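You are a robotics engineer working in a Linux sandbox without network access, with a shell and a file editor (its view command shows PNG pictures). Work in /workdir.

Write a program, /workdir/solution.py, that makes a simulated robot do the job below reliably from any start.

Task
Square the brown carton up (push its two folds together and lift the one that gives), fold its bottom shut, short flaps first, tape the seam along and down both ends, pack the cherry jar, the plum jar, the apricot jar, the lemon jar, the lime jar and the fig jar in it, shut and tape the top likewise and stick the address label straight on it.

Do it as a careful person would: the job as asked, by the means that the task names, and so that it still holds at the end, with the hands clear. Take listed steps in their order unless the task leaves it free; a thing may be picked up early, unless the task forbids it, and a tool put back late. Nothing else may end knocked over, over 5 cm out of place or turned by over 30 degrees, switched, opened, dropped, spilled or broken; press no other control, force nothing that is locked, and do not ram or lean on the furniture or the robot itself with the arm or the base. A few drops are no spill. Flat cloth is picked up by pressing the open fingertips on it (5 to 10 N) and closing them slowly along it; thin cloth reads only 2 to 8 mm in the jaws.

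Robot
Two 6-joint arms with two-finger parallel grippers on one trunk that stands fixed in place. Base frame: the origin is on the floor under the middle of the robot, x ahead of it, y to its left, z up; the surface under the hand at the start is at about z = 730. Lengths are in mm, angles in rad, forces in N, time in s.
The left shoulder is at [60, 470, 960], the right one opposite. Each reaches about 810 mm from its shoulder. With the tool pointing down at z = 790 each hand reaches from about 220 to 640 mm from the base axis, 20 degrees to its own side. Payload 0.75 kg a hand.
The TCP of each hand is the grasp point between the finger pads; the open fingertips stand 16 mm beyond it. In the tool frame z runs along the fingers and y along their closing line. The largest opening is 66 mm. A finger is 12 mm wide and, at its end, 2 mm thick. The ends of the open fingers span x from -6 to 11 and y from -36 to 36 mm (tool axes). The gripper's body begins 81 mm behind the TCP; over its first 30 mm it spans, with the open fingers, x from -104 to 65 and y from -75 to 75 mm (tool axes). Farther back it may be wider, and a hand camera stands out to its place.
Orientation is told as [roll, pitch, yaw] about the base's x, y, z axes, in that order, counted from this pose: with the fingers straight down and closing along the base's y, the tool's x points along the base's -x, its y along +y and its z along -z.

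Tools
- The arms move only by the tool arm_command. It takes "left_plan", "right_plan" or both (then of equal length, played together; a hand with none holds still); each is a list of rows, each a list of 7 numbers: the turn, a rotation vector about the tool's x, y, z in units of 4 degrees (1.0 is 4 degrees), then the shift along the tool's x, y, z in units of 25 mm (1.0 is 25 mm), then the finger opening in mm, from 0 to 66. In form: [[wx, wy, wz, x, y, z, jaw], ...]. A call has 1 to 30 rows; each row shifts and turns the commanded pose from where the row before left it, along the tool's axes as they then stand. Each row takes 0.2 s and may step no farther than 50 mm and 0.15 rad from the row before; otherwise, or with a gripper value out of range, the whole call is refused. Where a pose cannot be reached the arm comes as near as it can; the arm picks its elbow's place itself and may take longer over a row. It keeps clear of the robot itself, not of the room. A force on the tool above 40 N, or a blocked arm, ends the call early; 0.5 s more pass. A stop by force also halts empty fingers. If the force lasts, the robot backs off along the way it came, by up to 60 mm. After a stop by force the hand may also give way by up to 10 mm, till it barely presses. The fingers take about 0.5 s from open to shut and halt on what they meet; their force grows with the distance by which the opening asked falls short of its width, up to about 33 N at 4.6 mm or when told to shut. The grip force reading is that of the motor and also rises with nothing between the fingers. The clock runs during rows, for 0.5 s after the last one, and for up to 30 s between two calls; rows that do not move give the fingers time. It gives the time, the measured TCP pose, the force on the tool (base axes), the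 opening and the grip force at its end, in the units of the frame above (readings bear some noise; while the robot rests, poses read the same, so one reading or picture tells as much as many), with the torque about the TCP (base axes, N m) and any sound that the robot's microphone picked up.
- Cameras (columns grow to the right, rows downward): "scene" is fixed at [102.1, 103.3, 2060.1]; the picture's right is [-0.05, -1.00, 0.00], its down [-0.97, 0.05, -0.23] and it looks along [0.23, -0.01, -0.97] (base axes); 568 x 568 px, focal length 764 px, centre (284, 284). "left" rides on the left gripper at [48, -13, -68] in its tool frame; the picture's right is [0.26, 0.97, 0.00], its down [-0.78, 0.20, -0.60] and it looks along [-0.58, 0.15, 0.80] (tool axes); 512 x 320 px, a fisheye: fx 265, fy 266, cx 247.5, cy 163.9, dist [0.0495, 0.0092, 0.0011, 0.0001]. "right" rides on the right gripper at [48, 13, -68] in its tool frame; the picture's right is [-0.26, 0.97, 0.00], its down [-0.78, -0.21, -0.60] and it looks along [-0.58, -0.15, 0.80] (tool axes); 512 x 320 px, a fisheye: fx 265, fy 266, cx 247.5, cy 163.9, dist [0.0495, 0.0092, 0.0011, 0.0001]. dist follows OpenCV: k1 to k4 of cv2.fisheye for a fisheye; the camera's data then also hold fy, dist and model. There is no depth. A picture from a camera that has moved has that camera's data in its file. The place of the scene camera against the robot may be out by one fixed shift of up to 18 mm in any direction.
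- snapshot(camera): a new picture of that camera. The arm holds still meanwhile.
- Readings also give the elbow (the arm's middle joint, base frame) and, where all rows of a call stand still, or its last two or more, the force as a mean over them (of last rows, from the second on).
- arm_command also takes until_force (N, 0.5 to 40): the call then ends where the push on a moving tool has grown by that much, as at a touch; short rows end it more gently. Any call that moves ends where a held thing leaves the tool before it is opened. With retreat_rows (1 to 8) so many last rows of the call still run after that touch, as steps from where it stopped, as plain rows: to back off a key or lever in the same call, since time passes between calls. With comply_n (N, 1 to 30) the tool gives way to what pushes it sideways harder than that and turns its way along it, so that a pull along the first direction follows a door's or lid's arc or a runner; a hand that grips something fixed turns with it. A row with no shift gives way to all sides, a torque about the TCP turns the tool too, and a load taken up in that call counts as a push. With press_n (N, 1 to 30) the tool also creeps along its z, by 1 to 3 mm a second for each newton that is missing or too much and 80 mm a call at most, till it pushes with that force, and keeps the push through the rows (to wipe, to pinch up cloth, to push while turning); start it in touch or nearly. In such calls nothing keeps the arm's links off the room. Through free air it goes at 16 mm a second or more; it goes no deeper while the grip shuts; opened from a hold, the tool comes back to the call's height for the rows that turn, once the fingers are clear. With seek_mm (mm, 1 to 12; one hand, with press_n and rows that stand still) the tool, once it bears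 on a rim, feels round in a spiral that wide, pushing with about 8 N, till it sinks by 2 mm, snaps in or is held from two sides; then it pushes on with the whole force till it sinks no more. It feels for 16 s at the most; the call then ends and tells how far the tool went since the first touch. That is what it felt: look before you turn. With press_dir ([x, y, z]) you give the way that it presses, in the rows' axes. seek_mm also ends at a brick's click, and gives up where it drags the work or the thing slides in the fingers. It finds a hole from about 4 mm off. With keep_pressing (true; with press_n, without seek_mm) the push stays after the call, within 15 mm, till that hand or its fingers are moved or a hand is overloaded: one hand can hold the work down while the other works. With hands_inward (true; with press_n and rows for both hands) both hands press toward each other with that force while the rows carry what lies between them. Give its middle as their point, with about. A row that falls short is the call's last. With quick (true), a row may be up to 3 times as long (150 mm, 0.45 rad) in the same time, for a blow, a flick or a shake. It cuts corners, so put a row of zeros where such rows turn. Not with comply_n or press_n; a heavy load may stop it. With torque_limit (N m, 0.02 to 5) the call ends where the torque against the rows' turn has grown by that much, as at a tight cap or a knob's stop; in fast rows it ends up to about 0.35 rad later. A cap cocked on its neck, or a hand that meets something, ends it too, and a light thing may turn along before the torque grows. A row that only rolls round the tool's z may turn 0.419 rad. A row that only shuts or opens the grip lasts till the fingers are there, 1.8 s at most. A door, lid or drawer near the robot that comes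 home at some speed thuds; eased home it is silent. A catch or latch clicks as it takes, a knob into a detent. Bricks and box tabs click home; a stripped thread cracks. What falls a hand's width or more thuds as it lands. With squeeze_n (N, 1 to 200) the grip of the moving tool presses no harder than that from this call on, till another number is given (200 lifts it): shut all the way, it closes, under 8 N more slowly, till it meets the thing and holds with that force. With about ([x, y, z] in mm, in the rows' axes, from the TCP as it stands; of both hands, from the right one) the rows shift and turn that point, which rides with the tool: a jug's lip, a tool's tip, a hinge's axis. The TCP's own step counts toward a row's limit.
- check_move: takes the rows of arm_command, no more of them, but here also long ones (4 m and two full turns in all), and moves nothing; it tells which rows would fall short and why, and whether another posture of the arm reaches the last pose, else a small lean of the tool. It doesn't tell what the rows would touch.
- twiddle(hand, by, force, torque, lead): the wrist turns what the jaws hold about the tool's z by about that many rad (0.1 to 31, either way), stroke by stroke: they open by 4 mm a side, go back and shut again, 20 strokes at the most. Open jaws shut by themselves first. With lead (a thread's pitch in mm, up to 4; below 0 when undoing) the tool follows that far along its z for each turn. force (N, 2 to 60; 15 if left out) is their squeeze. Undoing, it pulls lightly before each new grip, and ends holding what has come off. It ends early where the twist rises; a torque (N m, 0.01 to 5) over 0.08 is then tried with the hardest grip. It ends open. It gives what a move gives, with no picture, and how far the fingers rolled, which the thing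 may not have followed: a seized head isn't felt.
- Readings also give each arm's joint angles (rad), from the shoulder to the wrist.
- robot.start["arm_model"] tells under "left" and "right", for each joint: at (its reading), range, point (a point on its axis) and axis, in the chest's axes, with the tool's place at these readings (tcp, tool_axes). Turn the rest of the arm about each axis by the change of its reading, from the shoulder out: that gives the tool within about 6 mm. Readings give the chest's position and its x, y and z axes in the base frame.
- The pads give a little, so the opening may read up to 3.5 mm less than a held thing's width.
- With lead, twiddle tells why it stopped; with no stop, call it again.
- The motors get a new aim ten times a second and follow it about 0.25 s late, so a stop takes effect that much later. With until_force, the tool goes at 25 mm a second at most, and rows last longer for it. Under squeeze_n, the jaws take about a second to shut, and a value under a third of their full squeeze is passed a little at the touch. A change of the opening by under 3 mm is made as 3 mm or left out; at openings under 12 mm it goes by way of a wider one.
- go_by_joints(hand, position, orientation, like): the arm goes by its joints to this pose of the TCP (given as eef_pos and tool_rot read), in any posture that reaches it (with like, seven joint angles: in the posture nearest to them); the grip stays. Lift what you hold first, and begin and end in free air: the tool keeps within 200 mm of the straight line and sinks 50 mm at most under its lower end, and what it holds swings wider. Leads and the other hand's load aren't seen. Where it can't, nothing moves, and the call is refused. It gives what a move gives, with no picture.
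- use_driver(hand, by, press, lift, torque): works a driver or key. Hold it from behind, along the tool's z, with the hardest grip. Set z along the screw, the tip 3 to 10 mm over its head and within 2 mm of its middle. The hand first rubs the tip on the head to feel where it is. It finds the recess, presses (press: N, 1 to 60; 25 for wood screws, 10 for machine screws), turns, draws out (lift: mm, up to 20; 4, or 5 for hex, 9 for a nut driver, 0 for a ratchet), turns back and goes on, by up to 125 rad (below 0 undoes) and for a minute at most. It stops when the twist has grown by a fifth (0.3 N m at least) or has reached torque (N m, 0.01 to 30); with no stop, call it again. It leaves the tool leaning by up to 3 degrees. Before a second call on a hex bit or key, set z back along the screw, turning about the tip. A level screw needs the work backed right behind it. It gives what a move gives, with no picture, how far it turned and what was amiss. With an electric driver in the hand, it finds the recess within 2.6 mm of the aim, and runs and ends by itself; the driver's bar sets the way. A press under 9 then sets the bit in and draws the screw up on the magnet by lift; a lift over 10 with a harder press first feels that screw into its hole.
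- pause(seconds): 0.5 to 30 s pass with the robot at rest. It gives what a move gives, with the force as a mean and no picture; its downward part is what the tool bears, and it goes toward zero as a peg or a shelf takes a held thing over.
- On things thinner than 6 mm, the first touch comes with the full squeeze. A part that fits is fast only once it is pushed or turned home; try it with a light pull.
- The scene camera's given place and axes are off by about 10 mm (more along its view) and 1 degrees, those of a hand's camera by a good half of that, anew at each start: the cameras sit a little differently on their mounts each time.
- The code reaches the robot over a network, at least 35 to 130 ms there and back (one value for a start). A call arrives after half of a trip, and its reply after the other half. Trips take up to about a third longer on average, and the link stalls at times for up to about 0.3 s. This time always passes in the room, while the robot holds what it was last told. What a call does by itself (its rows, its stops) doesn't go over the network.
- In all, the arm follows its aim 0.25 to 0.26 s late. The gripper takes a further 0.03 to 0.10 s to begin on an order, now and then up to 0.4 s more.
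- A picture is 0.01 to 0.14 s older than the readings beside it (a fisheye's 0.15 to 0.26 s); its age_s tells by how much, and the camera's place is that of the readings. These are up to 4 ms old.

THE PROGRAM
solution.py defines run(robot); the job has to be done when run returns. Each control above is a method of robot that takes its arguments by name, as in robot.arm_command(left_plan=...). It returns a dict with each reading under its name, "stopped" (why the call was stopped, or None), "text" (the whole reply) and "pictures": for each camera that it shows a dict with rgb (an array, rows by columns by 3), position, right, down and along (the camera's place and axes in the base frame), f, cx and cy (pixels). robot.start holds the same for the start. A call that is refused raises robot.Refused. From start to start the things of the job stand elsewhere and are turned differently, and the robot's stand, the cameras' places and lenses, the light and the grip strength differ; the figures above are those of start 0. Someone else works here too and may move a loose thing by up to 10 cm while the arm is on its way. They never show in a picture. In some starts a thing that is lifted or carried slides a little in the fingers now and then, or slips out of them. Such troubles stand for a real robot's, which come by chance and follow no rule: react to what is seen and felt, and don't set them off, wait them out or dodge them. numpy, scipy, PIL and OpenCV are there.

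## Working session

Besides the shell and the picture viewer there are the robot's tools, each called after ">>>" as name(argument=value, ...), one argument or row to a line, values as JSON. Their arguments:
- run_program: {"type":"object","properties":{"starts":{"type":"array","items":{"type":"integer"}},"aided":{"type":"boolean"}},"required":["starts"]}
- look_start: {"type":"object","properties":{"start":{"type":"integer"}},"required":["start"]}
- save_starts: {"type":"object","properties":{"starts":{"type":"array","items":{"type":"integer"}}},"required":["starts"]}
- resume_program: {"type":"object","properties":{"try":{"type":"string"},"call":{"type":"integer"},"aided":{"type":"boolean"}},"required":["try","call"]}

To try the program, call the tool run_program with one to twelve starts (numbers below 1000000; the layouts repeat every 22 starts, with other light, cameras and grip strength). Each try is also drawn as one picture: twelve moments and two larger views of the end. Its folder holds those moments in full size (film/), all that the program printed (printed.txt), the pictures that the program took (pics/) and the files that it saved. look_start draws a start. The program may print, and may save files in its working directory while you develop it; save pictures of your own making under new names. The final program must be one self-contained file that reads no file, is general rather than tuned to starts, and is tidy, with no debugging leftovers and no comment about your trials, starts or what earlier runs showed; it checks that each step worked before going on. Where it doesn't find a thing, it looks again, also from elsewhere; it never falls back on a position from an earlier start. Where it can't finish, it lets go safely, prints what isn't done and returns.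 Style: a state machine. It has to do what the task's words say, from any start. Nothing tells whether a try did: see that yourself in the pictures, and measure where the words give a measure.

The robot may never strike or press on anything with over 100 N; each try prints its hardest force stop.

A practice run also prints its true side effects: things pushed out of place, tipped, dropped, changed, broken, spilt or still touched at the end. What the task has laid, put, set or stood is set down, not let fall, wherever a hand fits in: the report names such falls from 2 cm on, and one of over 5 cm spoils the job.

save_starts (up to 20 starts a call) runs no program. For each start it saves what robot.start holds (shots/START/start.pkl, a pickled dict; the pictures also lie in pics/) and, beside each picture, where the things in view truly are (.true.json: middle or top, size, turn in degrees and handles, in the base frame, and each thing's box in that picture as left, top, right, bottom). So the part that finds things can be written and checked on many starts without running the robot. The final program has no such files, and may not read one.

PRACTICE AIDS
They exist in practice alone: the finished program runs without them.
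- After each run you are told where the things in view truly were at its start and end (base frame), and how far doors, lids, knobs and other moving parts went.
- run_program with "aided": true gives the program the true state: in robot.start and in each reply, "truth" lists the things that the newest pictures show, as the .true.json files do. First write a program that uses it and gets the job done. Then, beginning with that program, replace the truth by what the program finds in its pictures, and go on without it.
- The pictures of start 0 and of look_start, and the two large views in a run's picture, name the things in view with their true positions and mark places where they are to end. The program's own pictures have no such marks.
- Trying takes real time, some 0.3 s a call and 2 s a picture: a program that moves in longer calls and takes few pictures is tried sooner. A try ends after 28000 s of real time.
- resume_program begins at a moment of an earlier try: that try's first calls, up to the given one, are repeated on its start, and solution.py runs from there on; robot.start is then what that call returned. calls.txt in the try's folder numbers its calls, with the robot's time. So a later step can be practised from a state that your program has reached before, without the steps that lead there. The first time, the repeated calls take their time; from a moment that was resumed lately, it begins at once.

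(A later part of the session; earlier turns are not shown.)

```bash
cd /workdir && grep -v '^     #' runs/098_start24/log.txt | grep -E '^[a-zA-Z]|look' | cut -c1-190 | tail -60
```

```text
  [317] look 191-198 [0.93] S[338,49,37,0,85,-4,85,31] err[-0.7,-1.4,1.2,-0.8,-0.9,-2.4,0.0,0.0]
fold_last @198
  [348] look 207-213 [0.94] S[340,49,38,0,85,31,85,28] err[-0.9,-0.7,0.6,-0.1,0.0,-0.1,0.0,0.0]
press_long @213
  [371] look 219-225 [0.96] S[342,47,39,0,85,51,85,49] err[-1.9,-0.6,0.8,-0.3,-2.0,0.5,0.0,0.0]
fetch_gun @225
aim_gun @261
hold_shut @268
tape @275
return_gun @321
  [539] look 329-335 [0.9] S[341,51,39,0,85,90,85,90] err[-1.7,0.2,0.5,-0.2,-5.0,-0.2,0.0,0.0]
flip @335
  [604] look 361-370 [0.95] S[379,92,12,0,0,0,0,0] err[-2.1,0.8,0.1,-0.2,-1.0,0.0,0.0,0.0]
draw_near @370
  [623] look 377-383 [0.97] S[345,0,44,-1,2,0,2,4] err[-0.5,-1.1,0.3,-1.2,0.9,0.0,2.5,0.0]
spread @383
  [654] look 393-399 [0.96] S[344,0,44,0,2,-43,2,-42] err[-1.3,-0.3,0.2,0.0,0.9,0.5,2.5,0.0]
spread @399
  [680] look 408-414 [0.97] S[345,2,44,0,-44,-43,-43,-42] err[-0.3,0.2,0.3,0.3,1.4,0.4,0.4,-1.5]
pack @414
  [718] look 433-439 [0.97] S[345,12,46,0,-44,-43,-43,-42] err[-0.0,-0.1,0.3,0.0,1.2,0.1,0.0,0.0]
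pack @439
  [752] look 456-462 [0.97] S[341,13,45,0,-44,-43,-43,-42] err[-0.1,-0.2,0.1,0.0,1.2,0.1,0.0,0.0]
pack @462
  [796] look 481-487 [0.97] S[347,15,46,1,-44,-43,-43,-42] err[-0.6,0.6,0.1,0.8,1.0,0.0,-0.3,0.0]
pack @487
  [834] look 509-515 [0.96] S[351,12,47,1,-44,-43,-43,-42] err[-0.9,0.5,0.3,0.3,1.0,0.0,-0.3,0.0]
pack @515
TROUBLE pack a move was cut short: stopped in row 5 (right hand): the held thing left the tool; the commanded pose is now the measured one [2114, 1581, 391, 404, 429]
recover @526
  [866] look 530-538 [0.97] S[351,11,48,1,-44,-41,-43,-42] err[-0.9,-0.0,0.5,0.3,1.0,1.2,0.5,0.0]
pack @538
  [905] look 557-563 [0.96] S[342,10,45,1,-44,-41,-43,-42] err[-1.0,0.0,0.3,0.3,0.9,1.1,0.4,0.0]
pack @563
  [936] look 580-586 [0.94] S[338,1,46,0,-44,-41,-43,-42] err[-1.0,0.2,0.5,-0.2,0.8,1.1,0.4,-11.1]
fold_short @586
  [963] look 594-600 [0.95] S[343,11,46,0,76,-40,80,-35] err[-2.8,2.0,1.1,-0.8,0.0,2.9,0.0,-4.1]
raise_long @600
  [986] look 607-613 [0.93] S[363,30,37,-1,76,-8,80,-34] err[-1.6,1.8,1.5,-1.5,0.0,0.1,0.0,-2.9]
fold_over @613
  [1061] look 646-652 [0.95] S[370,21,38,1,87,53,87,50] err[-0.2,0.2,0.2,0.6,-0.1,0.4,-0.3,0.0]
fetch_gun @652
aim_gun @692
hold_shut @698
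tape @705
return_gun @752
  [1232] look 760-766 [0.94] S[370,21,38,0,87,90,87,90] err[-0.4,0.3,0.3,0.1,-3.0,-0.2,-3.0,-0.3]
fetch_label @766
lay_label @786
TROUBLE lay_label the left hand has no way to work at [434.  27. 922.] [2182, 891, 832]
recover @795
lay_label @799
TROUBLE lay_label a move was cut short: stopped in row 10 (right hand): the force on the tool passed its limit at 40 N (the readings are from after the stop); the comma [2179, 391, 404, 429]
recover @805
lay_label @809
TROUBLE lay_label a move was cut short: stopped in row 10 (right hand): the force on the tool passed its limit at 40 N (the readings are from after the stop); the comma [2179, 391, 404, 429]
recover @816
lay_label @820
TROUBLE lay_label a move was cut short: stopped in row 10 (right hand): the force on the tool passed its limit at 40 N (the readings are from after the stop); the comma [2179, 391, 404, 429]
recover @828
```

```bash
cd /workdir && grep -v '^     #' runs/098_start27/log.txt | tail -42 | cut -c1-260
```

```text
  [648] (120.5,-50) f9 {'rip': 1} L e[-2,-4,7] 1d F[5,4,-2] g22 R e[-1,-3,-3] 0d F[-1,0,24] g30 S[342,48,37,0,90,90,90,90] t[0.0,0.0,916.92] roller[123,-2,-46] h38 ax[2,1]
  note: ['heard: snap']
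  [651] (120.5,-50) f9 {'snap': 1} L e[0,-1,3] 1d F[16,1,-5] g23 R e[-1,-3,-3] 0d F[-1,0,24] g30 S[343,48,37,0,90,90,90,90] t[0.0,0.0,916.91] roller[127,0,-49] h58 ax[2,1]
  [653] (142,-42) f0 {} L e[-1,0,10] 1d F[-8,3,-7] g22 R e[-1,-3,-3] 0d F[-2,0,24] g30 S[343,48,37,0,90,90,90,90] t[0.0,0.0,916.91] roller[153,0,-37] h60 ax[1,1]
  [655] (140,35) f0 {} L e[-3,0,7] 1d F[-1,0,-7] g22 R e[-1,-3,-3] 0d F[0,0,23] g30 S[343,48,37,0,90,90,90,90] t[0.0,0.0,916.92] roller[151,3,38] h65 ax[1,1]
  [660] heard 3 {'rip': 3} {'rip': 2} 3 L e[-4,0,9] 1d F[2,0,-6] g22 S[343,49,37,0,90,90,85,90] t[0.0,0.0,916.81] roller[151,2,41] h65 ax[1,1]
return_gun @425
  [677] down L e[3,-10,2] 2d F[-4,0,4] g22 S[343,50,37,0,84,50,85,49] t[0.01,-0.0,916.45] roller[423,104,-156] h179 ax[1,57]
  [695] look 433-440 [0.96] S[343,49,37,0,84,90,85,90] err[0.7,-0.7,0.4,0.1,-6.2,-0.2,0.0,0.0]
flip @440
  [711] squeezed L e[3,1,-7] 1d F[-11,17,0] g48 R e[3,-2,-5] 1d F[10,-14,-4] g48 S[344,47,37,0,90,90,90,90] t[0.0,-0.01,917.21]
  [714] turning L e[6,3,1] 1d F[-6,12,-6] g48 R e[3,-1,-4] 1d F[12,-8,-4] g48 S[343,60,21,2,90,90,90,90] t[0.7,-0.04,978.23]
  [717] turned L e[6,2,-2] 0d F[-8,13,3] g48 R e[5,-1,0] 0d F[7,-11,2] g48 L[341,157,11,90] t[1.0,0.01,-0.0]
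  [719] down L e[6,3,9] 2d F[-15,26,21] g49 R e[6,1,11] 1d F[-1,-28,11] g48 L[341,158,12,90] t[1.0,0.01,0.0]
  [721] off L e[2,0,-2] 0d F[2,-1,-5] g48 R e[4,2,1] 0d F[4,3,-5] g48 L[339,159,12,90] t[1.0,0.01,-0.0]
  [731] squeezed L e[2,1,-1] 1d F[-7,17,5] g48 R e[5,-1,3] 0d F[-3,-20,6] g48 L[341,157,12,90] t[1.0,-0.0,-0.02]
  [734] turning L e[1,2,-2] 0d F[2,12,-6] g48 R e[2,1,2] 0d F[8,-9,-3] g48 L[348,160,12,90] t[0.72,-0.0,0.7]
  [737] turned L e[2,3,-2] 1d F[1,13,1] g48 R e[2,1,3] 1d F[4,-12,2] g48 S[386,91,12,0,1,1,85,90] t[0.01,0.01,865.75]
  [739] down L e[3,1,2] 1d F[-8,25,9] g48 R e[3,0,7] 1d F[-4,-26,9] g48 S[387,91,12,0,1,1,85,90] t[0.0,0.0,843.5]
  [741] off L e[-1,0,1] 0d F[3,-1,-6] g48 R e[1,2,1] 1d F[5,3,-3] g48 S[385,91,12,0,1,1,85,90] t[0.01,0.0,843.37]
  [757] look 467-476 [0.93] S[385,90,12,1,0,0,0,0] err[-0.4,-1.1,-0.1,0.8,-1.0,-1.1,-0.1,0.0]
draw_near @476
  [768] pinched 2.3 L e[-1,-1,0] 0d F[0,1,7] g2 R e[0,1,1] 1d F[-2,-6,-2] g66 S[386,90,12,0,1,1,0,1] t[0.0,-0.01,843.19]
  note: ['left hand out of reach, approached as far as the arm can: row 3 (row 3: the arm would meet the other arm; short by 9.0 mm and 0.0 rad)']
TROUBLE draw_near a move was cut short: out of reach [2076, 1759, 391, 404, 429]
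  [774] at L e[0,0,1] 0d F[0,0,-2] g40 R e[0,2,1] 1d F[-1,-3,-1] g66 S[347,2,44,0,1,0,0,1] t[-0.0,-0.01,843.19]
recover @488
  note: ['left hand out of reach, approached as far as the arm can: row 1 (row 1: the arm would meet the other arm; short by 3.0 mm and 0.0 rad)']
TROUBLE recover a move was cut short: out of reach [1423, 404, 429]
  [777] at L e[0,0,1] 0d F[3,-3,-1] g54 R e[0,2,1] 1d F[0,-3,-1] g66 S[347,2,44,0,1,0,0,1] t[-0.0,-0.01,843.19]
recover @491
  note: ['left hand out of reach, approached as far as the arm can: row 1 (row 1: the arm would meet the other arm; short by 4.0 mm and 0.0 rad)']
TROUBLE recover a move was cut short: out of reach [1423, 404, 429]
  [779] at L e[0,0,1] 0d F[2,-2,-2] g66 R e[0,2,1] 1d F[0,-2,-1] g66 S[347,2,44,0,1,0,0,1] t[-0.0,-0.01,843.19]
recover @494
  note: ['left hand out of reach, approached as far as the arm can: row 1 (row 1: the arm would meet the other arm; short by 4.0 mm and 0.0 rad)']
TROUBLE recover a move was cut short: out of reach [1423, 404, 429]
  [781] at L e[0,1,1] 0d F[1,-1,-2] g66 R e[0,2,1] 1d F[0,-3,0] g66 S[347,2,44,0,1,0,0,1] t[-0.0,-0.01,843.19]
recover @497
  note: ['left hand out of reach, approached as far as the arm can: row 1 (row 1: the arm would meet the other arm; short by 4.0 mm and 0.017 rad)']
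TROUBLE recover a move was cut short: out of reach [1423, 404, 429]
  [784] at L e[0,1,0] 0d F[1,-2,-2] g66 R e[0,2,0] 1d F[-1,-2,-1] g66 S[347,2,44,0,1,0,0,1] t[-0.0,-0.01,843.19]
```

```bash
cd /workdir && cat src/e_label.py src/e_gun.py src/b_jars.py; cat dev/scan.py /tmp/s1.py /tmp/ed1.py
```

```text
# ---------------------------------------------------------------- the label
# Its frame is in its middle, x from the end that overhangs the feeder to the other one.

LABEL_HALF, LABEL_LEVEL = vec(57, 38), TABLE + 75


def feeder_blocks(label):
    """The feeder, and the end of the label that stands out from it."""
    return [Block(label @ pose([24, 0, -38]), [60, 61, 38]), Block(label, [*LABEL_HALF, 1])]


LABEL_TILT, LABEL_PINCH = 22, vec(-40, 0, 0)


def label_holds(side):
    """Poses, in the label's frame, in which a hand pinches the free end from its own side."""
    return [tip(LABEL_PINCH, turn(Y, LABEL_TILT) @ turn(Z, -SIDE[side] * swing) @ aim(X, up * Z)) for swing in (30, 15, 45, 60, 75, 0) for up in (1, -1)]


def peel_path(label, hold):
    before = backed(hold, 35)
    return [label @ T for T in (shifted(before, 70 * Z), before, hold, shifted(hold, vec(-8, 0, 25)), shifted(hold, vec(0, 0, 110)))]


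def lay_path(place, hold):
    """The far end of the label meets the carton first; the hand comes down about that end, and draws out."""
    arc = [about(LABEL_HALF[0] * X, Y, a) @ about(LABEL_PINCH, Y, -a) @ hold for a in (40, 22, 12, 4)]
    return [place @ T for T in (*arc, shifted(arc[-1], vec(-45, 0, 10)))]


def label_touches(side, place):
    """The poses in which a hand presses on the label, from its far end on, and keeps out of the other hand's way."""
    toward, lean = (180, 25) if side == 'left' else (73, 42)
    return [place @ tip([along, 0, 1], aim(leaning(level(toward), lean), level(toward + 90))) for along in (48, 28, 8, -10, -30, -48)]


def spot_label(picture):
    """The label's pose on its feeder, or None: a pale oblong with a dark frame round three of its sides."""
    step, reach = 3.0, 29
    colours, shown, points = plan_view(picture, (360, -400), (840, 320), LABEL_LEVEL, step)
    light = np.where(shown, np.clip(colours.min(2), 0.4, 1.3), 0.8).astype(np.float32)
    grid = np.stack(np.meshgrid(*[np.arange(-reach, reach + 1) * step] * 2, [0], indexing='ij'), -1)[:, :, 0]
    best = 0.5, None
    for yaw in range(-48, 49, 4):
        a, b, _ = np.moveaxis(grid @ turn(Z, yaw), -1, 0)
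        inside = (np.abs(a) < LABEL_HALF[0] - 1) & (np.abs(b) < LABEL_HALF[1] - 1) & (a > -20)
        frame = (-20 < a) & (a < 78) & (np.abs(b) < 56) & ((a > LABEL_HALF[0] + 1) | (np.abs(b) > LABEL_HALF[1] + 1))
        score = cv2.filter2D(light, -1, (inside / inside.sum() - frame / frame.sum()).astype(np.float32))
        if score.max() > best[0]:
            best = score.max(), pose(points[np.unravel_index(score.argmax(), score.shape)], turn(Z, yaw))
    traced = None if best[1] is None else trace_label(picture, best[1])
    return best[1] if traced is None else traced


def trace_label(picture, label):
    """Fit the label's edges near a guess of its pose. Gives its pose, or None if too little of them shows."""
    light = balanced(picture).min(2)
    spots = [(a, b) for a in np.linspace(-50, 50, 15) for b in (-38, 38)] + [(a, b) for a in (-57, 57) for b in np.linspace(-32, 32, 11)]
    spots = np.array([(a, b, 0) for a, b in spots])
    outward = np.sign(spots) * (np.abs(spots) == (*LABEL_HALF, 1))
    terms = np.column_stack([outward[:, :2], np.cross(spots, outward)[:, 2]])
    for reach in (12, 6, 4):
        offsets = np.linspace(-reach, reach, 41)
        pixels = picture.project(apply(label, spots[:, None] + outward[:, None] * offsets[:, None]))
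        profile = cv2.GaussianBlur(sample(light, pixels), (5, 1), 1.2)
        fall = np.gradient(np.maximum.accumulate(profile[:, ::-1], axis=1), axis=1)[:, ::-1]
        peak = np.maximum(fall - 0.6 * fall.max(1, keepdims=True), 1e-9)
        edge, seen = peak @ offsets / peak.sum(1), picture.shows(pixels[:, 20]) & (np.ptp(profile, axis=1) > 0.12)
        weight = seen.astype(float)
        for _ in range(8):
            fit = np.linalg.solve(terms.T * weight @ terms + np.diag([0.01, 0.01, 10]), terms.T * weight @ edge)
            miss = edge - terms @ fit
            weight = seen / (1 + (miss / 1.0) ** 2)
        label = label @ pose([*fit[:2], 0], roll_z(fit[2]))
    good = seen & (np.abs(miss) < 2)
    return label if good[:30].sum() > 14 and good[30:].sum() > 6 else None


# ---------------------------------------------------------------- the tape gun
# Its frame is in the roller's middle: x away from the handle, y to the side of the roll, z along the roller.


def gun_grip(droop):
    """The gun's pose in the tool's axes when it hangs so far from square to the fingers."""
    return pose(-4 * Z, turn(Y, -droop) @ turn(X, 180)) @ pose([182, -32, 0])


GUN_GRASP = inv(gun_grip(35))  # slanted, so that the gun's weight can turn it but little before its handle meets the hand
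GUN_BALLS = np.array([[0, 0, 0, 28], [-20, 25, 0, 28], [-106, 58, 0, 58], [-200, 32, 0, 20], [-280, 32, 0, 20]], float)


def gun_load(grip):
    return np.column_stack([apply(grip, GUN_BALLS[:, :3]), GUN_BALLS[:, 3]])


GRIP_YIELD = 2.5  # degrees for each N m
BY_WALL, ON_TOP = 120.5, 14.5  # the roller's middle when it touches an end wall or the top
# The stages of taping: the roller's place along the seam and its height, the gun's slant, and the force on the roller.
# The roller would stick at the carton's edges, so at each of them it leaves the carton and lands anew.
ROLLER_WAY = {'to near end': [(-160, 40, 95, 0, 0), (-129, -50, 95, 0, 0)],
              'near end': [(-BY_WALL, -50, 95, -12, 0), (-BY_WALL, -27, 95, -12, 0), (-BY_WALL, -8, 95, -12, 0)],
              'to top': [(-126, 4, 95, 0, 0), (-126, 16, 95, 0, 0), (-116, 30, 92, 0, 0), (-95, 24, 92, 0, 0)],
              'first half': [(-95, ON_TOP, 92, 0, 1), (-93, ON_TOP, 92, 0, 6), (-70, ON_TOP, 92, 0, 8), (-10, ON_TOP, 86, 0, 8)],
              'second half': [(50, ON_TOP, 83, 0, 8), (102, ON_TOP, 80, 0, 8)],
              'to far end': [(112, 24, 76, 0, 0), (128, 20, 62, 0, 0), (132, 4, 46, 0, 0), (128, -6, 36, 0, 0)],
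              'far end': [(BY_WALL, -7, 36, 12, 0), (BY_WALL, -28, 36, 12, 0), (BY_WALL, -50, 36, 12, 0)],
              'cut': [(BY_WALL, -50, 56, 12, 0), (BY_WALL, -50, 62, 12, 0)],
              'away': [(142, -42, 56, 0, 0), (140, 35, 60, 0, 0)]}

HANDLE = ((CORNERS * (58, 4, 9))[:, None] + 7 * BALL).reshape(-1, 3) + (-228, 32, 0)
ROLL_MIDDLE = vec(-104.5, 60.5, 0)
ROLL_FACE = ROLL_MIDDLE + 55 * CIRCLE + 23.7 * Z
ROLL = np.vstack([ROLL_FACE, ROLL_FACE * (1, 1, -1)])
GUN_LEVEL = TABLE + 29


def gun_edges(view, gun, reach):
    """Points on the gun's outlines, their outward directions, how many pixels farther out an edge lies, and how clear it is."""
    red, green, _ = np.moveaxis(view.colours, -1, 0)
    tints, redness = np.dstack([np.sqrt(view.colours), warmth(view.colours)]), np.minimum((red - green) / (red + green + 0.03), 0.3)
    offsets, beside_handle, found = np.linspace(-reach, reach, 4 * reach + 1), view.draw([apply(gun, HANDLE)]) == 0, []
    for solid, image, free in ((ROLL, tints, beside_handle), (ROLL_FACE, tints, beside_handle), (HANDLE, redness, True)):
        points, outward = view.outline(apply(gun, solid))
        pixels = view.project(points)[:, None] + outward[:, None] * offsets[:, None]
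        seen = sample(np.uint8(view.shown & free), pixels, cv2.BORDER_CONSTANT).all(1)
        slope = np.linalg.norm(np.gradient(np.atleast_3d(sample(image, pixels)), axis=1), axis=-1)
        slope = cv2.GaussianBlur(slope, (5, 3), 1.0) * np.exp(-0.5 * (offsets / reach) ** 2)
        found.append([part[seen] for part in (points, outward, offsets[slope.argmax(1)], np.minimum(slope.max(1) / 0.01, 1))])
    return map(np.concatenate, zip(*found))


def trace_gun(view, guess, doubt):
    """Fit the gun's outlines near a guess that may be off by so many mm and degrees about its grip.

    Gives its pose and the share of the outlines that lies on edges.
    """
    grip, x = pose(GUN_GRASP[:3, 3]), np.zeros(6)

    def placed(values):
        return guess @ grip @ pose(values[:3] * doubt[:3], spin(np.radians(values[3:] * doubt[3:]))) @ inv(grip)

    for reach in (20, 12, 8, 5, 4, 3):
        points, outward, miss, clear = gun_edges(view, placed(x), reach)
        moved = [view.project(apply(placed(x + way / 100) @ inv(placed(x)), points)) for way in np.eye(6)]
        slopes, step = np.column_stack([100 * ((pixels - view.project(points)) * outward).sum(1) for pixels in moved]), np.zeros(6)
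        for width in np.maximum(reach / 4 * 0.8 ** np.arange(12), 1):
            weight = clear / (1 + ((miss - slopes @ step) / width) ** 2) ** 2 / width ** 2 / 10
            step = np.linalg.solve(slopes.T * weight @ slopes + np.eye(6), slopes.T * weight @ miss - x)
        x = x + step
    return placed(x), np.sum(clear * (np.abs(miss - slopes @ step) < 1.5)) / max(len(miss), 40)


def held_gun(picture, hand, last):
    """The gun's pose in the axes of the hand whose own picture shows it, or None. It is likely to be near its last one."""
    view = View(picture, apply(hand @ last, [-175, 32, 16]), 75, 0.4)
    fits = [trace_gun(view, hand @ grip, vec(6, 2, 5, 1, 8, 3)) for grip in (last, *map(gun_grip, (35, 42, 49, 56)))]
    gun, share = max(fits, key=lambda fit: fit[1] - 0.008 * apart(fit[0], hand @ last)[1])
    return inv(hand) @ gun if share > 0.68 else None


def spot_gun(picture):
    """The pose of the gun where it lies on the table, or None: an orange ring with a red middle, and a red handle."""
    step = 4.0
    colours, shown, points = plan_view(picture, (150, -300), (800, 900), GUN_LEVEL + 20, step)
    red, green, blue = np.moveaxis(colours, -1, 0)
    hue, warm = (green - blue) / (np.abs(red - blue) + 0.01), shown & (warmth(colours) > 0.2)
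    is_red, is_orange = (np.float32(warm & mask) for mask in (hue < 0.22, (hue > 0.26) & (hue < 0.8)))
    radius = step * np.hypot(*np.mgrid[-14:15, -14:15])
    hub, ring = (mask / np.float32(mask.sum()) for mask in (radius < 35, (radius > 41) & (radius < 54)))
    score = np.minimum(cv2.filter2D(is_red, -1, hub), cv2.filter2D(is_orange, -1, ring))
    middle, line = points[np.unravel_index(score.argmax(), score.shape)], np.linspace((-290, 32, 0), (-170, 32, 0), 20)
    poses = [pose(middle - 20 * Z, turn(Z, yaw)) @ pose(-ROLL_MIDDLE) for yaw in range(0, 360, 3)]
    reds = sample(cv2.blur(is_red, (5, 5)), np.array([(apply(T, line) - points[0, 0])[:, 1::-1] / step for T in poses])).mean(1)
    if score.max() < 0.45 or reds.max() < 0.4:
        return None
    guess = poses[reds.argmax()]
    gun, share = trace_gun(View(picture, apply(guess, [-170, 45, 0]), 170, 0.9), guess, vec(10, 10, 2, 0.3, 0.3, 4))
    return gun if share > 0.5 else None


# ---------------------------------------------------------------- finding the jars

JARS = ('cherry', 'plum', 'apricot', 'lemon', 'lime', 'fig')
LID_COLOURS = {'cherry': (0.72, 0.13, 0.16), 'plum': (0.40, 0.20, 0.55), 'apricot': (0.95, 0.48, 0.14),
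               'lemon': (0.92, 0.78, 0.16), 'lime': (0.30, 0.58, 0.20), 'fig': (0.40, 0.25, 0.19)}
JAR_RADIUS, LID_RADIUS, JAR_HEIGHT = 24.0, 23.0, 46.0
LID_LEVEL = TABLE + JAR_HEIGHT


def balanced(picture):
    """The picture with the table's colour made 1, 1, 1."""
    if not hasattr(picture, 'white'):
        rgb = picture.rgb[::4, ::4].reshape(-1, 3).astype(float) + 1
        pale = rgb[rgb.min(1) > 0.72 * rgb.max(1)]
        pale = pale if len(pale) > 100 else rgb
        picture.white = np.median(pale[pale.sum(1) >= np.percentile(pale.sum(1), 70)], axis=0)
    return (picture.rgb / picture.white).astype(np.float32)


def plan_view(picture, low, high, z, step):
    """The picture as it lies on a level: its colours, where it shows anything, and the points."""
    xs, ys = np.meshgrid(np.arange(low[0], high[0], step), np.arange(low[1], high[1], step), indexing='ij')
    points = np.stack([xs, ys, np.full(xs.shape, z)], -1)
    pixels = picture.project(points)
    sight = points - picture.T[:3, 3]
    steep = -sight[..., 2] > 0.42 * np.linalg.norm(sight, axis=-1)
    return sample(balanced(picture), pixels), picture.shows(pixels) & steep, points


def lid_candidates(picture, low, high, z):
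    """Places where an even, coloured disc of a lid's size stands out from all that is round it."""
    step = 2.0
    colours, shown, points = plan_view(picture, low, high, z, step)
    image = np.log(cv2.GaussianBlur(colours, (0, 0), 0.8) + 0.08)
    disc = cv2.circle(np.zeros((19, 19), np.float32), (9, 9), 9, 1.0, -1)
    disc /= disc.sum()
    mean = cv2.filter2D(image, -1, disc)
    spread = np.sqrt(np.maximum(cv2.filter2D(image * image, -1, disc) - mean * mean, 0).sum(-1))
    contrast = [np.linalg.norm(np.roll(image, np.round(14 * level(a)[:2]).astype(int), (0, 1)) - mean, axis=-1)
                for a in range(0, 360, 20)]
    score = np.percentile(contrast, 15, axis=0) / (spread + 0.04) * shown * (np.ptp(mean, axis=-1) > 0.06)
    peaks = (score == cv2.dilate(score, np.ones((15, 15), np.uint8))) & (score > 1.0)
    return points[peaks][np.argsort(-score[peaks])[:14]]


def trace_lid(picture, centre):
    """Fit the lid's rim near a guess; its near half may not show against the jar. Gives its middle and its colour, or None."""
    image = balanced(picture)
    angles = np.radians(np.arange(0, 360, 9))
    ways = np.stack([np.cos(angles), np.sin(angles), 0 * angles], -1)
    terms = np.stack([np.cos(angles), np.sin(angles), 1 + 0 * angles, np.cos(2 * angles), np.sin(2 * angles)], -1)
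    radii, far = np.arange(12, 34, 0.5), ways @ unit(centre - picture.T[:3, 3]) > -0.1
    for _ in range(3):
        pixels = picture.project(centre + ways[:, None] * radii[:, None])
        profile = sample(image, pixels)
        inner = sum(np.roll(profile[:, :8].mean(1, keepdims=True), k, 0) for k in (-1, 0, 1)) / 3
        change = np.linalg.norm(profile - inner, axis=-1) / (np.linalg.norm(inner, axis=-1) + 1e-3)
        slope = cv2.GaussianBlur(np.gradient(change, axis=1), (7, 1), 1.0)
        onset = radii[np.argmax(slope / (0.12 + change) * np.exp(-0.5 * ((radii - LID_RADIUS) / 7) ** 2), axis=1), None]
        slope = np.where(np.abs(radii - onset - 1) <= 3, slope, 0)
        peak = np.maximum(slope - 0.6 * slope.max(1, keepdims=True), 1e-9)
        rim = peak @ radii / peak.sum(1) - LID_RADIUS
        seen = picture.shows(pixels[:, 24]) & (slope.max(1) > 0.006)
        weight = trust = seen * np.minimum(slope.max(1) / 0.03, 1)
        for _ in range(6):
            normal = terms.T * weight @ terms + np.diag([0.01, 0.01, 0.5, 3, 3])
            fit = np.linalg.solve(normal, terms.T * weight @ rim)
            miss = rim - terms @ fit
            weight = trust / (1 + (miss / 0.8) ** 2)
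        centre = centre + vec(fit[0], fit[1], 0)
    good = seen & (np.abs(miss) < 1.3)
    if max(good.mean(), good[far].mean() - 0.1) > 0.72 and abs(fit[2]) < 3.5 and np.hypot(*fit[:2]) < 2:
        return centre, np.median(profile[:, :6].reshape(-1, 3), axis=0)
    return None


def lid_misfit(colour, name):
    """How badly a colour fits that of a jar's lid, in any light and under any glare; under 1 it fits."""
    parts = np.column_stack([LID_COLOURS[name], np.ones(3)])
    light, glare = np.clip(np.linalg.lstsq(parts, colour, rcond=None)[0], (0.15, -0.05), (1.5, 0.75))
    miss = np.linalg.norm(parts @ (light, glare) - colour) / (np.ptp(colour) + 0.1) + 0.06 * abs(math.log(light))
    return miss / 0.27 if np.ptp(colour) > 0.04 else 9.0


def lid_name(colour):
    return min(JARS, key=lambda name: lid_misfit(colour, name))


def find_lids(picture, low=(170, -380), high=(760, 480), z=LID_LEVEL):
    """The lids that a picture shows, as (middle, colour)."""
    found = []
    for guess in lid_candidates(picture, low, high, z):
        lid = trace_lid(picture, guess)
        if lid and lid_misfit(lid[1], lid_name(lid[1])) < 1 and all(np.linalg.norm(lid[0] - other) > 20 for other, _ in found):
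            found.append(lid)
    return found


def bare_spots(picture):
    """Places on the table, at the level of a lid, where the picture shows room for a jar."""
    colours, shown, points = plan_view(picture, (190, -350), (700, 430), TABLE, 5.0)
    bare = shown & (colours.min(2) > 0.5) & (np.ptp(colours, axis=2) < 0.14)
    room = cv2.distanceTransform(np.pad(bare, 1).astype(np.uint8), cv2.DIST_L2, 5)[1:-1, 1:-1] * 5
    return points[::3, ::3][room[::3, ::3] > 44] + JAR_HEIGHT * Z


# ---------------------------------------------------------------- calibration

JOINT_DOUBT = np.radians([1.5, 0.5, 0.7, 4.0, 0.7, 5.0])
MOUNT_DOUBT = vec(5, 5, 12, 0.008, 0.008, 0.008)
SCENE_DOUBT = vec(14, 14, 24, 0.016, 0.016, 0.016)
FINGER_CORNERS = {'left': np.array([[8, -35, 16], [8, 32.5, 16]]), 'right': np.array([[8, -32.5, 16], [8, 35, 16]])}


def finger_corners(pictures):
    """The pixels of the open fingers' far corners. The fingers are what stays dark in all of a hand's pictures."""
    light = np.max([balanced(picture).max(2) for picture in pictures], axis=0)
    light = cv2.resize(cv2.GaussianBlur(light, (0, 0), 0.7), None, fx=4, fy=4, interpolation=cv2.INTER_LINEAR)
    dark = cv2.morphologyEx((light < 0.6 * np.median(light[:600, 700:1300])).astype(np.uint8), cv2.MORPH_OPEN, np.ones((3, 3)))
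    _, parts = cv2.connectedComponents(dark)
    corners = []
    for root, outward in ((parts[720:, 40:360], vec(0.6, -0.8)), (parts[720:, 1680:2000], vec(-0.6, -0.8))):
        if not root.any():
            raise Trouble('the fingers do not show in the hand camera')
        pixels = (np.argwhere(parts == np.bincount(root[root > 0]).argmax())[:, ::-1] + 0.5) / 4 - 0.5
        reach = pixels @ outward
        corners.append(pixels[reach > reach.max() - 1.5].mean(0))
    return np.array(corners)


def adjust(rig, sightings, corners, jars, noise):
    """Fit the joints' offsets, the cameras' mounts and the jars' places to (picture, jar, pixel) sightings."""
    names = list(jars)
    pictures = list(dict.fromkeys(picture for picture, _, _ in sightings))
    doubt = np.concatenate([JOINT_DOUBT, MOUNT_DOUBT] * 2 + [SCENE_DOUBT, np.full(2 * len(names), 60.0)])

    def misses(x):
        v = x * doubt
        for arm, part in zip(rig.arms.values(), v[:24].reshape(2, 12)):
            arm.offset, arm.mount = part[:6], pose(part[6:9], spin(part[9:]))
        rig.scene_shift = pose(v[24:27], spin(v[27:30]))
        for picture in pictures:
            rig.place(picture)
        places = {name: jars[name] + (*shift, 0) for name, shift in zip(names, v[30:].reshape(-1, 2))}
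        miss = [picture.project(places[name]) - pixel for picture, name, pixel in sightings]
        for picture, pixels in corners:
            side = picture.camera
            miss += list((picture.project(FINGER_CORNERS[side], MOUNT[side] @ rig[side].mount) - pixels) / 5)
        return np.array(miss), places

    def residuals(x, scale):
        miss = misses(x)[0] / scale
        size = np.linalg.norm(miss, axis=1, keepdims=True) + 1e-9
        return np.concatenate([(miss * np.sqrt(4 * np.log1p(size ** 2 / 4)) / size).ravel(), x])

    x = np.zeros(len(doubt))
    for scale in (8 * noise, 3 * noise, noise):
        x = least_squares(residuals, x, args=(scale,), max_nfev=15, ftol=1e-4).x
    miss, places = misses(x)
    return places, np.linalg.norm(miss, axis=1)


def calibrate(rig, pictures):
    """Learn the errors of both arms and of all cameras from the lids in many pictures. Gives the jars' places."""
    seen = [(picture, lid_name(colour), middle) for picture in pictures for middle, colour in find_lids(picture)]
    jars = {name: np.median([middle for _, other, middle in seen if other == name], axis=0)
            for name in JARS if sum(other == name for _, other, _ in seen) >= 2}
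    if len(jars) < 4:
        raise Trouble('too few jars in view to calibrate the arms')
    by_hand = [[picture for picture in pictures if picture.camera == side] for side in SIDE]
    corners = [(views[0], finger_corners(views)) for views in by_hand]
    jars, _ = adjust(rig, [(p, name, p.project(middle)) for p, name, middle in seen if name in jars], corners, jars, 1.0)
    for picture in pictures:
        rig.place(picture)
    lids = [(picture, name, trace_lid(picture, jars[name])) for picture in pictures for name in jars]
    sightings = [(picture, name, picture.project(lid[0])) for picture, name, lid in lids if lid]
    jars, miss = adjust(rig, sightings, corners, jars, 0.6)
    for side in SIDE:
        if sum(m < 1.5 and picture.camera == side for m, (picture, _, _) in zip(miss, sightings)) < 10:
            raise Trouble(f'too few sightings to calibrate the {side} arm')
    return jars
exec(open('/workdir/dev/env.py').read())
class Done(Exception): pass
def scan(fn, carton):
    """eases of all begin() calls in fn"""
    log = []
    def begin(jaw=None, **choices):
        out = []
        for side, paths in choices.items():
            e = [(rig.ease(side, q, p), k, j) for k, p in enumerate(paths) for j, q in enumerate(postures(side, p[0]))] or [(-1, 0, 0)]
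            v, k, j = max(e, key=lambda t: t[0] - 0.05 * t[2]); log.append(f'{side[0]}{v:.2f}' + ('f' if j else '')); out.append(paths[k])
        return out
    rig.begin = begin
    for n in ('move', 'grip', 'park', 'settle'): setattr(rig, n, lambda *a, **k: None)
    job.look = job.note = job.feel_gun = lambda *a, **k: None
    job.carton = carton
    job.expect = lambda c: None
    fn(); return ' '.join(log)
def tape_ease(carton, droops=(37, 43)):
    job.carton = carton; out = []
    for d in droops:
        job.gun_grip = gun_grip(d); rig.loads['left'] = gun_load(job.gun_grip); path = [job.roller(s)[0] for part in ROLLER_WAY.values() for s in part]
        out.append(max([rig.ease('left', q, path) for q in postures('left', path[0])] + [-1]))
    rig.loads['left'] = ()
    return ' '.join(f'{v:.2f}' for v in out)
def why(side, q, path):
    w = {}
    for A, B in zip(path[:1] + path, path):
        for T in between(A, B, steps(A, B, 40, 8)):
            last, q = q, nearest_posture(side, T, q)
            if q is None: return 'far'
            points, radii = arm_balls(side, q, rig.loads[side])
            d = {f'q{i}': min(q[i] - RANGE[i, 0], RANGE[i, 1] - q[i]) for i in range(6)}
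            d['elbow'] = (60 + math.sin(q[0]) * math.sin(q[1] + ELBOW_BEND) * UPPER_ARM) / 100 if side == 'left' and q[0] > 0 else 1
            d['bend'] = 2 * wrist_bend(last, q)[0] - 0.1
            for k, b in zip(('stand', 'leaflet'), ROOM[1:]): d[k] = 0.1 + np.min(b.distance(points) - radii) / 100
            for k, v in d.items(): w[k] = min(w.get(k, 9), v)
    return ' '.join(f'{k}={v:.2f}' for k, v in w.items() if v < 0.3)
exec(open('/workdir/dev/scan.py').read())
job.packed={}; job.label=pose([620,-110,805])
def row(fn,flaps,rim,xs,ys,yaws):
    for yaw in yaws:
        for y in ys:
            print(f' yaw{yaw} y{y}:', ' | '.join(scan(fn,Standing(x,y,yaw,0,*flaps,rim=rim)) for x in xs))
print('fold_short top x=340,355,370,385'); row(job.fold_short,(-46,-40,-44,-40),UPRIGHT,(340,355,370,385),(-10,15,40),(32,38,44))
print('fold_over'); row(job.fold_over,(76,-5,78,-40),UPRIGHT,(350,367,385),(18,36,54),(31,37,43))
import re
def sub(f, a, b):
    s = open(f).read(); assert s.count(a) == 1, (f, a, s.count(a)); open(f, 'w').write(s.replace(a, b))
def cut(f, start, end, new):
    s = open(f).read(); i = s.index(start); j = s.index(end, i); open(f, 'w').write(s[:i] + new + s[j:])
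```

```bash
cd /workdir && grep -v '^     #' runs/098_start33/log.txt | grep -A60 -m1 '^fold_over' | cut -c1-230
```

```text
fold_over @777
  [1250] caged R e[1,-2,1] 1d F[-1,0,2] g10 S[359,27,35,0,76,-5,90,-41] t[0.0,0.0,843.37]
  [1259] held L e[5,-1,10] 1d F[4,-1,7] g0 R e[0,-2,-1] 1d F[0,1,2] g10 S[359,27,35,0,109,-5,92,-41] t[-0.0,0.0,843.3]
  [1262] 28 L e[0,-5,7] 1d F[1,-2,5] g0 R e[-3,-3,0] 0d F[0,8,-2] g10 S[360,27,36,0,110,21,94,-41] t[0.0,0.0,843.3]
  [1264] 46 L e[0,-5,7] 1d F[0,-1,6] g0 R e[-1,-2,7] 1d F[-4,-2,18] g9 S[360,26,35,0,114,40,105,-41] t[-0.01,0.0,844.3]
  [1274] taken L e[0,-1,3] 0d F[-5,8,3] g0 R e[-1,-3,7] 1d F[-2,-3,14] g9 S[360,26,35,0,86,41,106,-41] t[-0.02,-0.0,845.19]
  [1277] out L e[-1,-4,3] 1d F[-5,5,1] g0 R e[-1,-3,1] 1d F[3,4,-3] g20 S[358,2,42,0,84,28,84,-41] t[-0.0,-0.0,843.3]
  [1280] pinned L e[5,-7,9] 2d F[3,-5,17] g0 R e[-2,-3,1] 1d F[2,3,-3] g20 S[361,-3,40,0,90,90,90,-41] t[0.0,0.0,843.58]
  [1299] both L e[5,-7,9] 2d F[2,-3,23] g0 R e[4,0,7] 1d F[0,0,5] g0 S[361,-3,40,0,90,90,90,-74] t[-0.0,0.0,843.28]
  [1309] look 812-818 [0.97] S[361,-2,40,0,87,51,87,-44] err[0.2,1.3,-0.5,0.3,-0.1,-1.6,-0.2,-2.4]
raise_long @818
TROUBLE raise_long the left hand has no way to work at [369. -13. 917.] [1802, 1754, 891, 832]
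  [1309] at S[361,-3,40,0,87,53,87,-42] t[0.0,0.0,842.96]
recover @819
  [1318] look 822-828 [0.95] S[362,-2,40,0,87,52,87,-44] err[0.7,0.8,-0.3,0.3,-0.1,-1.0,-0.2,-1.8]
raise_long @828
TROUBLE raise_long the left hand has no way to work at [370. -14. 916.] [1802, 1754, 891, 832]
  [1318] at S[361,-3,40,0,87,53,87,-42] t[0.0,0.0,842.96]
recover @829
  [1328] look 832-838 [0.95] S[362,-2,40,1,87,51,87,-44] err[0.7,0.8,-0.3,0.3,-0.1,-1.6,-0.2,-1.8]
raise_long @838
TROUBLE raise_long the left hand has no way to work at [370. -13. 917.] [1802, 1754, 891, 832]
  [1328] at S[361,-3,40,0,87,53,87,-42] t[0.0,0.0,842.96]
recover @839
  [1337] look 842-848 [0.95] S[362,-2,40,1,87,52,87,-43] err[0.7,0.8,-0.3,0.3,-0.1,-1.0,-0.2,-1.2]
```

```bash
cd /workdir && grep -v '^     #' runs/098_start38/log.txt | grep -A40 -m1 '^flip' | cut -c1-230; grep -A14 -m1 '^flip' runs/098_start38/log.txt | cut -c1-200
```

```text
flip @361
  [596] squeezed L e[2,-1,4] 1d F[-12,17,4] g47 R e[6,-1,-7] 1d F[18,-9,-3] g48 S[341,51,38,0,90,90,90,90] t[0.0,-0.0,917.12]
  [600] turning L e[2,0,5] 1d F[-10,14,-4] g48 R e[8,0,-6] 1d F[14,-11,-5] g48 S[345,62,21,2,90,90,90,90] t[0.7,-0.03,976.48]
  [603] turned L e[3,-1,3] 1d F[-11,16,4] g48 R e[13,-2,-7] 2d F[9,-16,0] g48 L[349,156,10,90] t[1.0,-0.07,-0.01]
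  note: ['stopped in row 6 (left hand): the force on the tool passed its limit at 40 N (the readings are from after the stop); the commanded pose is now the mea']
TROUBLE flip a move was cut short: stopped in row 6 (left hand): the force on the tool passed its limit at 40 N (the readings are from after the stop); the command [2064, 391, 404, 429]
  [605] at L e[-1,0,0] 0d F[-1,1,1] g48 R e[0,0,1] 0d F[0,0,0] g48 L[350,157,11,90] t[1.0,0.01,0.0]
recover @375
  [631] look 380-390 [0.85] S[411,91,10,1,64,91,59,90] TRUE L[346,157,10,90] t[1.0,0.0,0.0]
flip @390
  [650] squeezed L e[3,0,2] 0d F[-8,18,5] g48 R e[5,-2,3] 0d F[-2,-20,4] g48 L[349,155,10,90] t[1.0,0.01,-0.0]
  [654] turning L e[2,0,2] 0d F[4,13,-7] g48 R e[2,-1,0] 0d F[6,-9,-2] g48 S[358,83,10,0,64,2,0,2] t[0.71,-0.0,923.01]
  [656] turned L e[1,-1,1] 0d F[0,14,2] g48 R e[4,-1,2] 0d F[4,-14,1] g48 S[382,88,11,0,64,4,0,3] t[0.0,0.01,861.49]
  [658] down L e[3,-2,9] 2d F[-12,25,18] g48 R e[5,-2,10] 1d F[-3,-26,10] g48 S[383,87,11,0,64,5,0,4] t[-0.0,0.0,843.37]
  [661] off L e[1,-1,4] 1d F[3,-2,-5] g48 R e[1,0,0] 0d F[4,3,-4] g48 S[381,88,11,0,64,1,0,2] t[-0.0,-0.0,843.4]
  [670] squeezed L e[2,-2,2] 0d F[-6,14,5] g48 R e[3,0,2] 0d F[-1,-14,4] g48 S[383,89,11,0,64,6,0,5] t[-0.0,-0.0,843.4]
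  [673] turning L e[-1,-1,1] 1d F[2,8,-5] g48 R e[-1,1,-5] 1d F[8,-6,-4] g48 S[416,99,8,2,64,6,0,5] t[-0.71,-0.04,907.0]
  [676] turned L e[0,-1,1] 1d F[-1,8,3] g48 R e[0,0,2] 0d F[3,-9,1] g48 L[421,173,-170,90] t[-1.0,-0.0,0.01]
  [678] down L e[4,-3,8] 2d F[-3,9,7] g48 R e[5,1,13] 2d F[1,-12,6] g48 L[431,174,-170,90] t[-1.0,-0.0,-0.04]
  [681] off L e[1,0,1] 1d F[2,0,-6] g48 R e[0,-2,0] 0d F[5,4,-4] g48 L[433,174,-170,90] t[-1.0,-0.01,-0.0]
  [697] look 416-425 [0.87] S[427,98,8,2,0,0,0,0] TRUE L[432,176,-170,90] t[-1.0,-0.01,0.0]
draw_near @425
  note: ['stopped in row 3 (left hand): the force on the tool passed its limit at 57 N (the readings are from after the stop); the commanded pose is now the mea']
TROUBLE draw_near a move was cut short: stopped in row 3 (left hand): the force on the tool passed its limit at 57 N (the readings are from after the stop); the command [2076, 1755, 391, 404, 429]
  [703] at L e[0,0,0] 0d F[-5,4,-2] g40 L[440,162,-169,88] t[-1.0,-0.03,0.01]
recover @431
  [717] look 435-443 [0.89] S[435,86,10,2,2,-6,0,-6] TRUE L[439,164,-169,88] t[-1.0,-0.04,0.0]
draw_near @443
  note: ['stopped in row 4 (left hand): the force on the tool passed its limit at 58 N (the readings are from after the stop); the commanded pose is now the mea']
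TROUBLE draw_near a move was cut short: stopped in row 4 (left hand): the force on the tool passed its limit at 58 N (the readings are from after the stop); the command [2076, 1755, 391, 404, 429]
  [723] at L e[0,0,0] 0d F[-3,2,0] g40 L[455,146,-168,87] t[-1.0,-0.03,-0.01]
recover @448
  [737] look 452-460 [0.91] S[455,72,11,2,4,-6,0,-11] TRUE L[459,146,-168,87] t[-1.0,-0.05,-0.01]
draw_near @460
  [745] pinched 0.0 L e[-1,-2,1] 1d F[0,0,2] g0 L[466,118,-168,87] t[-1.0,-0.05,0.0]
TROUBLE draw_near the left fingers have shut on nothing [2076, 1756, 1745]
  [745] at L e[-1,-2,1] 1d F[0,0,2] g0 L[466,118,-168,87] t[-1.0,-0.05,0.0]
recover @466
  [758] look 470-476 [0.91] S[461,46,10,2,4,-4,0,-11] TRUE L[466,118,-168,87] t[-1.0,-0.05,-0.01]
draw_near @476
  note: ['stopped in row 4 (left hand): the force on the tool passed its limit at 46 N (the readings are from after the stop); the commanded pose is now the mea']
flip @361
     #362 r n13 lag[-149,-284,129] 90d dq[3.2,-77.9,49.5,-84.8,-9.1,28.1] F[-8,-4,1] g48.1
     #363 l n8 lag[14,156,100] 55d dq[-19.9,-2.3,-28.6,-7.8,70.6,-52.1] F[0,-1,3] g47.9
     #365 l n9 lag[66,-5,121] 34d dq[-10.9,-34.9,-17.7,-0.5,68.0,-36.8] F[0,-2,4] g47.9
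     #366 l n1 lag[-4,1,-8] 1d dq[1.0,0.9,0.5,0.9,-0.1,0.2] F[1,-2,-8] g47.9
     #366 r n1 lag[6,0,2] 1d dq[-0.5,0.7,-1.3,0.7,0.0,-0.0] F[-9,-4,2] g48.1
     #367 l n1 lag[-3,4,11] 2d dq[0.2,-2.5,1.2,-0.1,-0.0,0.6] F[1,-2,3] g47.9
     #367 r n1 lag[0,6,-1] 1d dq[0.6,1.3,-1.9,0.8,0.1,0.8] F[-2,-1,1] g48.1
     #368 l n1 lag[-4,4,-4] 1d dq[1.0,-0.4,1.1,1.1,0.6,-0.0] F[1,-2,0] g47.9
     #369 l n3 lag[-15,19,43] 1d dq[1.3,-15.1,7.2,1.2,8.9,-1.3] F[-2,1,4] g47.9
     #369 r n3 lag[12,-13,48] 0d dq[-1.8,-5.0,0.3,0.2,2.1,4.7] F[-8,-5,4] g48.1
     #370 l n4 lag[-14,16,-3] 1d dq[1.4,0.5,3.9,1.5,-4.2,1.3] F[-4,8,3] g47.5
     #370 r n4 lag[10,-8,3] 1d dq[-1.3,0.8,-2.3,-0.4,1.4,0.6] F[11,1,-4] g48.1
     #371 l n4 lag[-2,0,1] 0d dq[0.6,-0.5,0.3,0.7,-0.0,0.3] F[-12,17,4] g47.2
     #371 r n4 lag[-3,9,17] 2d dq[0.9,-1.2,-1.0,0.6,-0.0,0.4] F[18,-9,-3] g48.1
```

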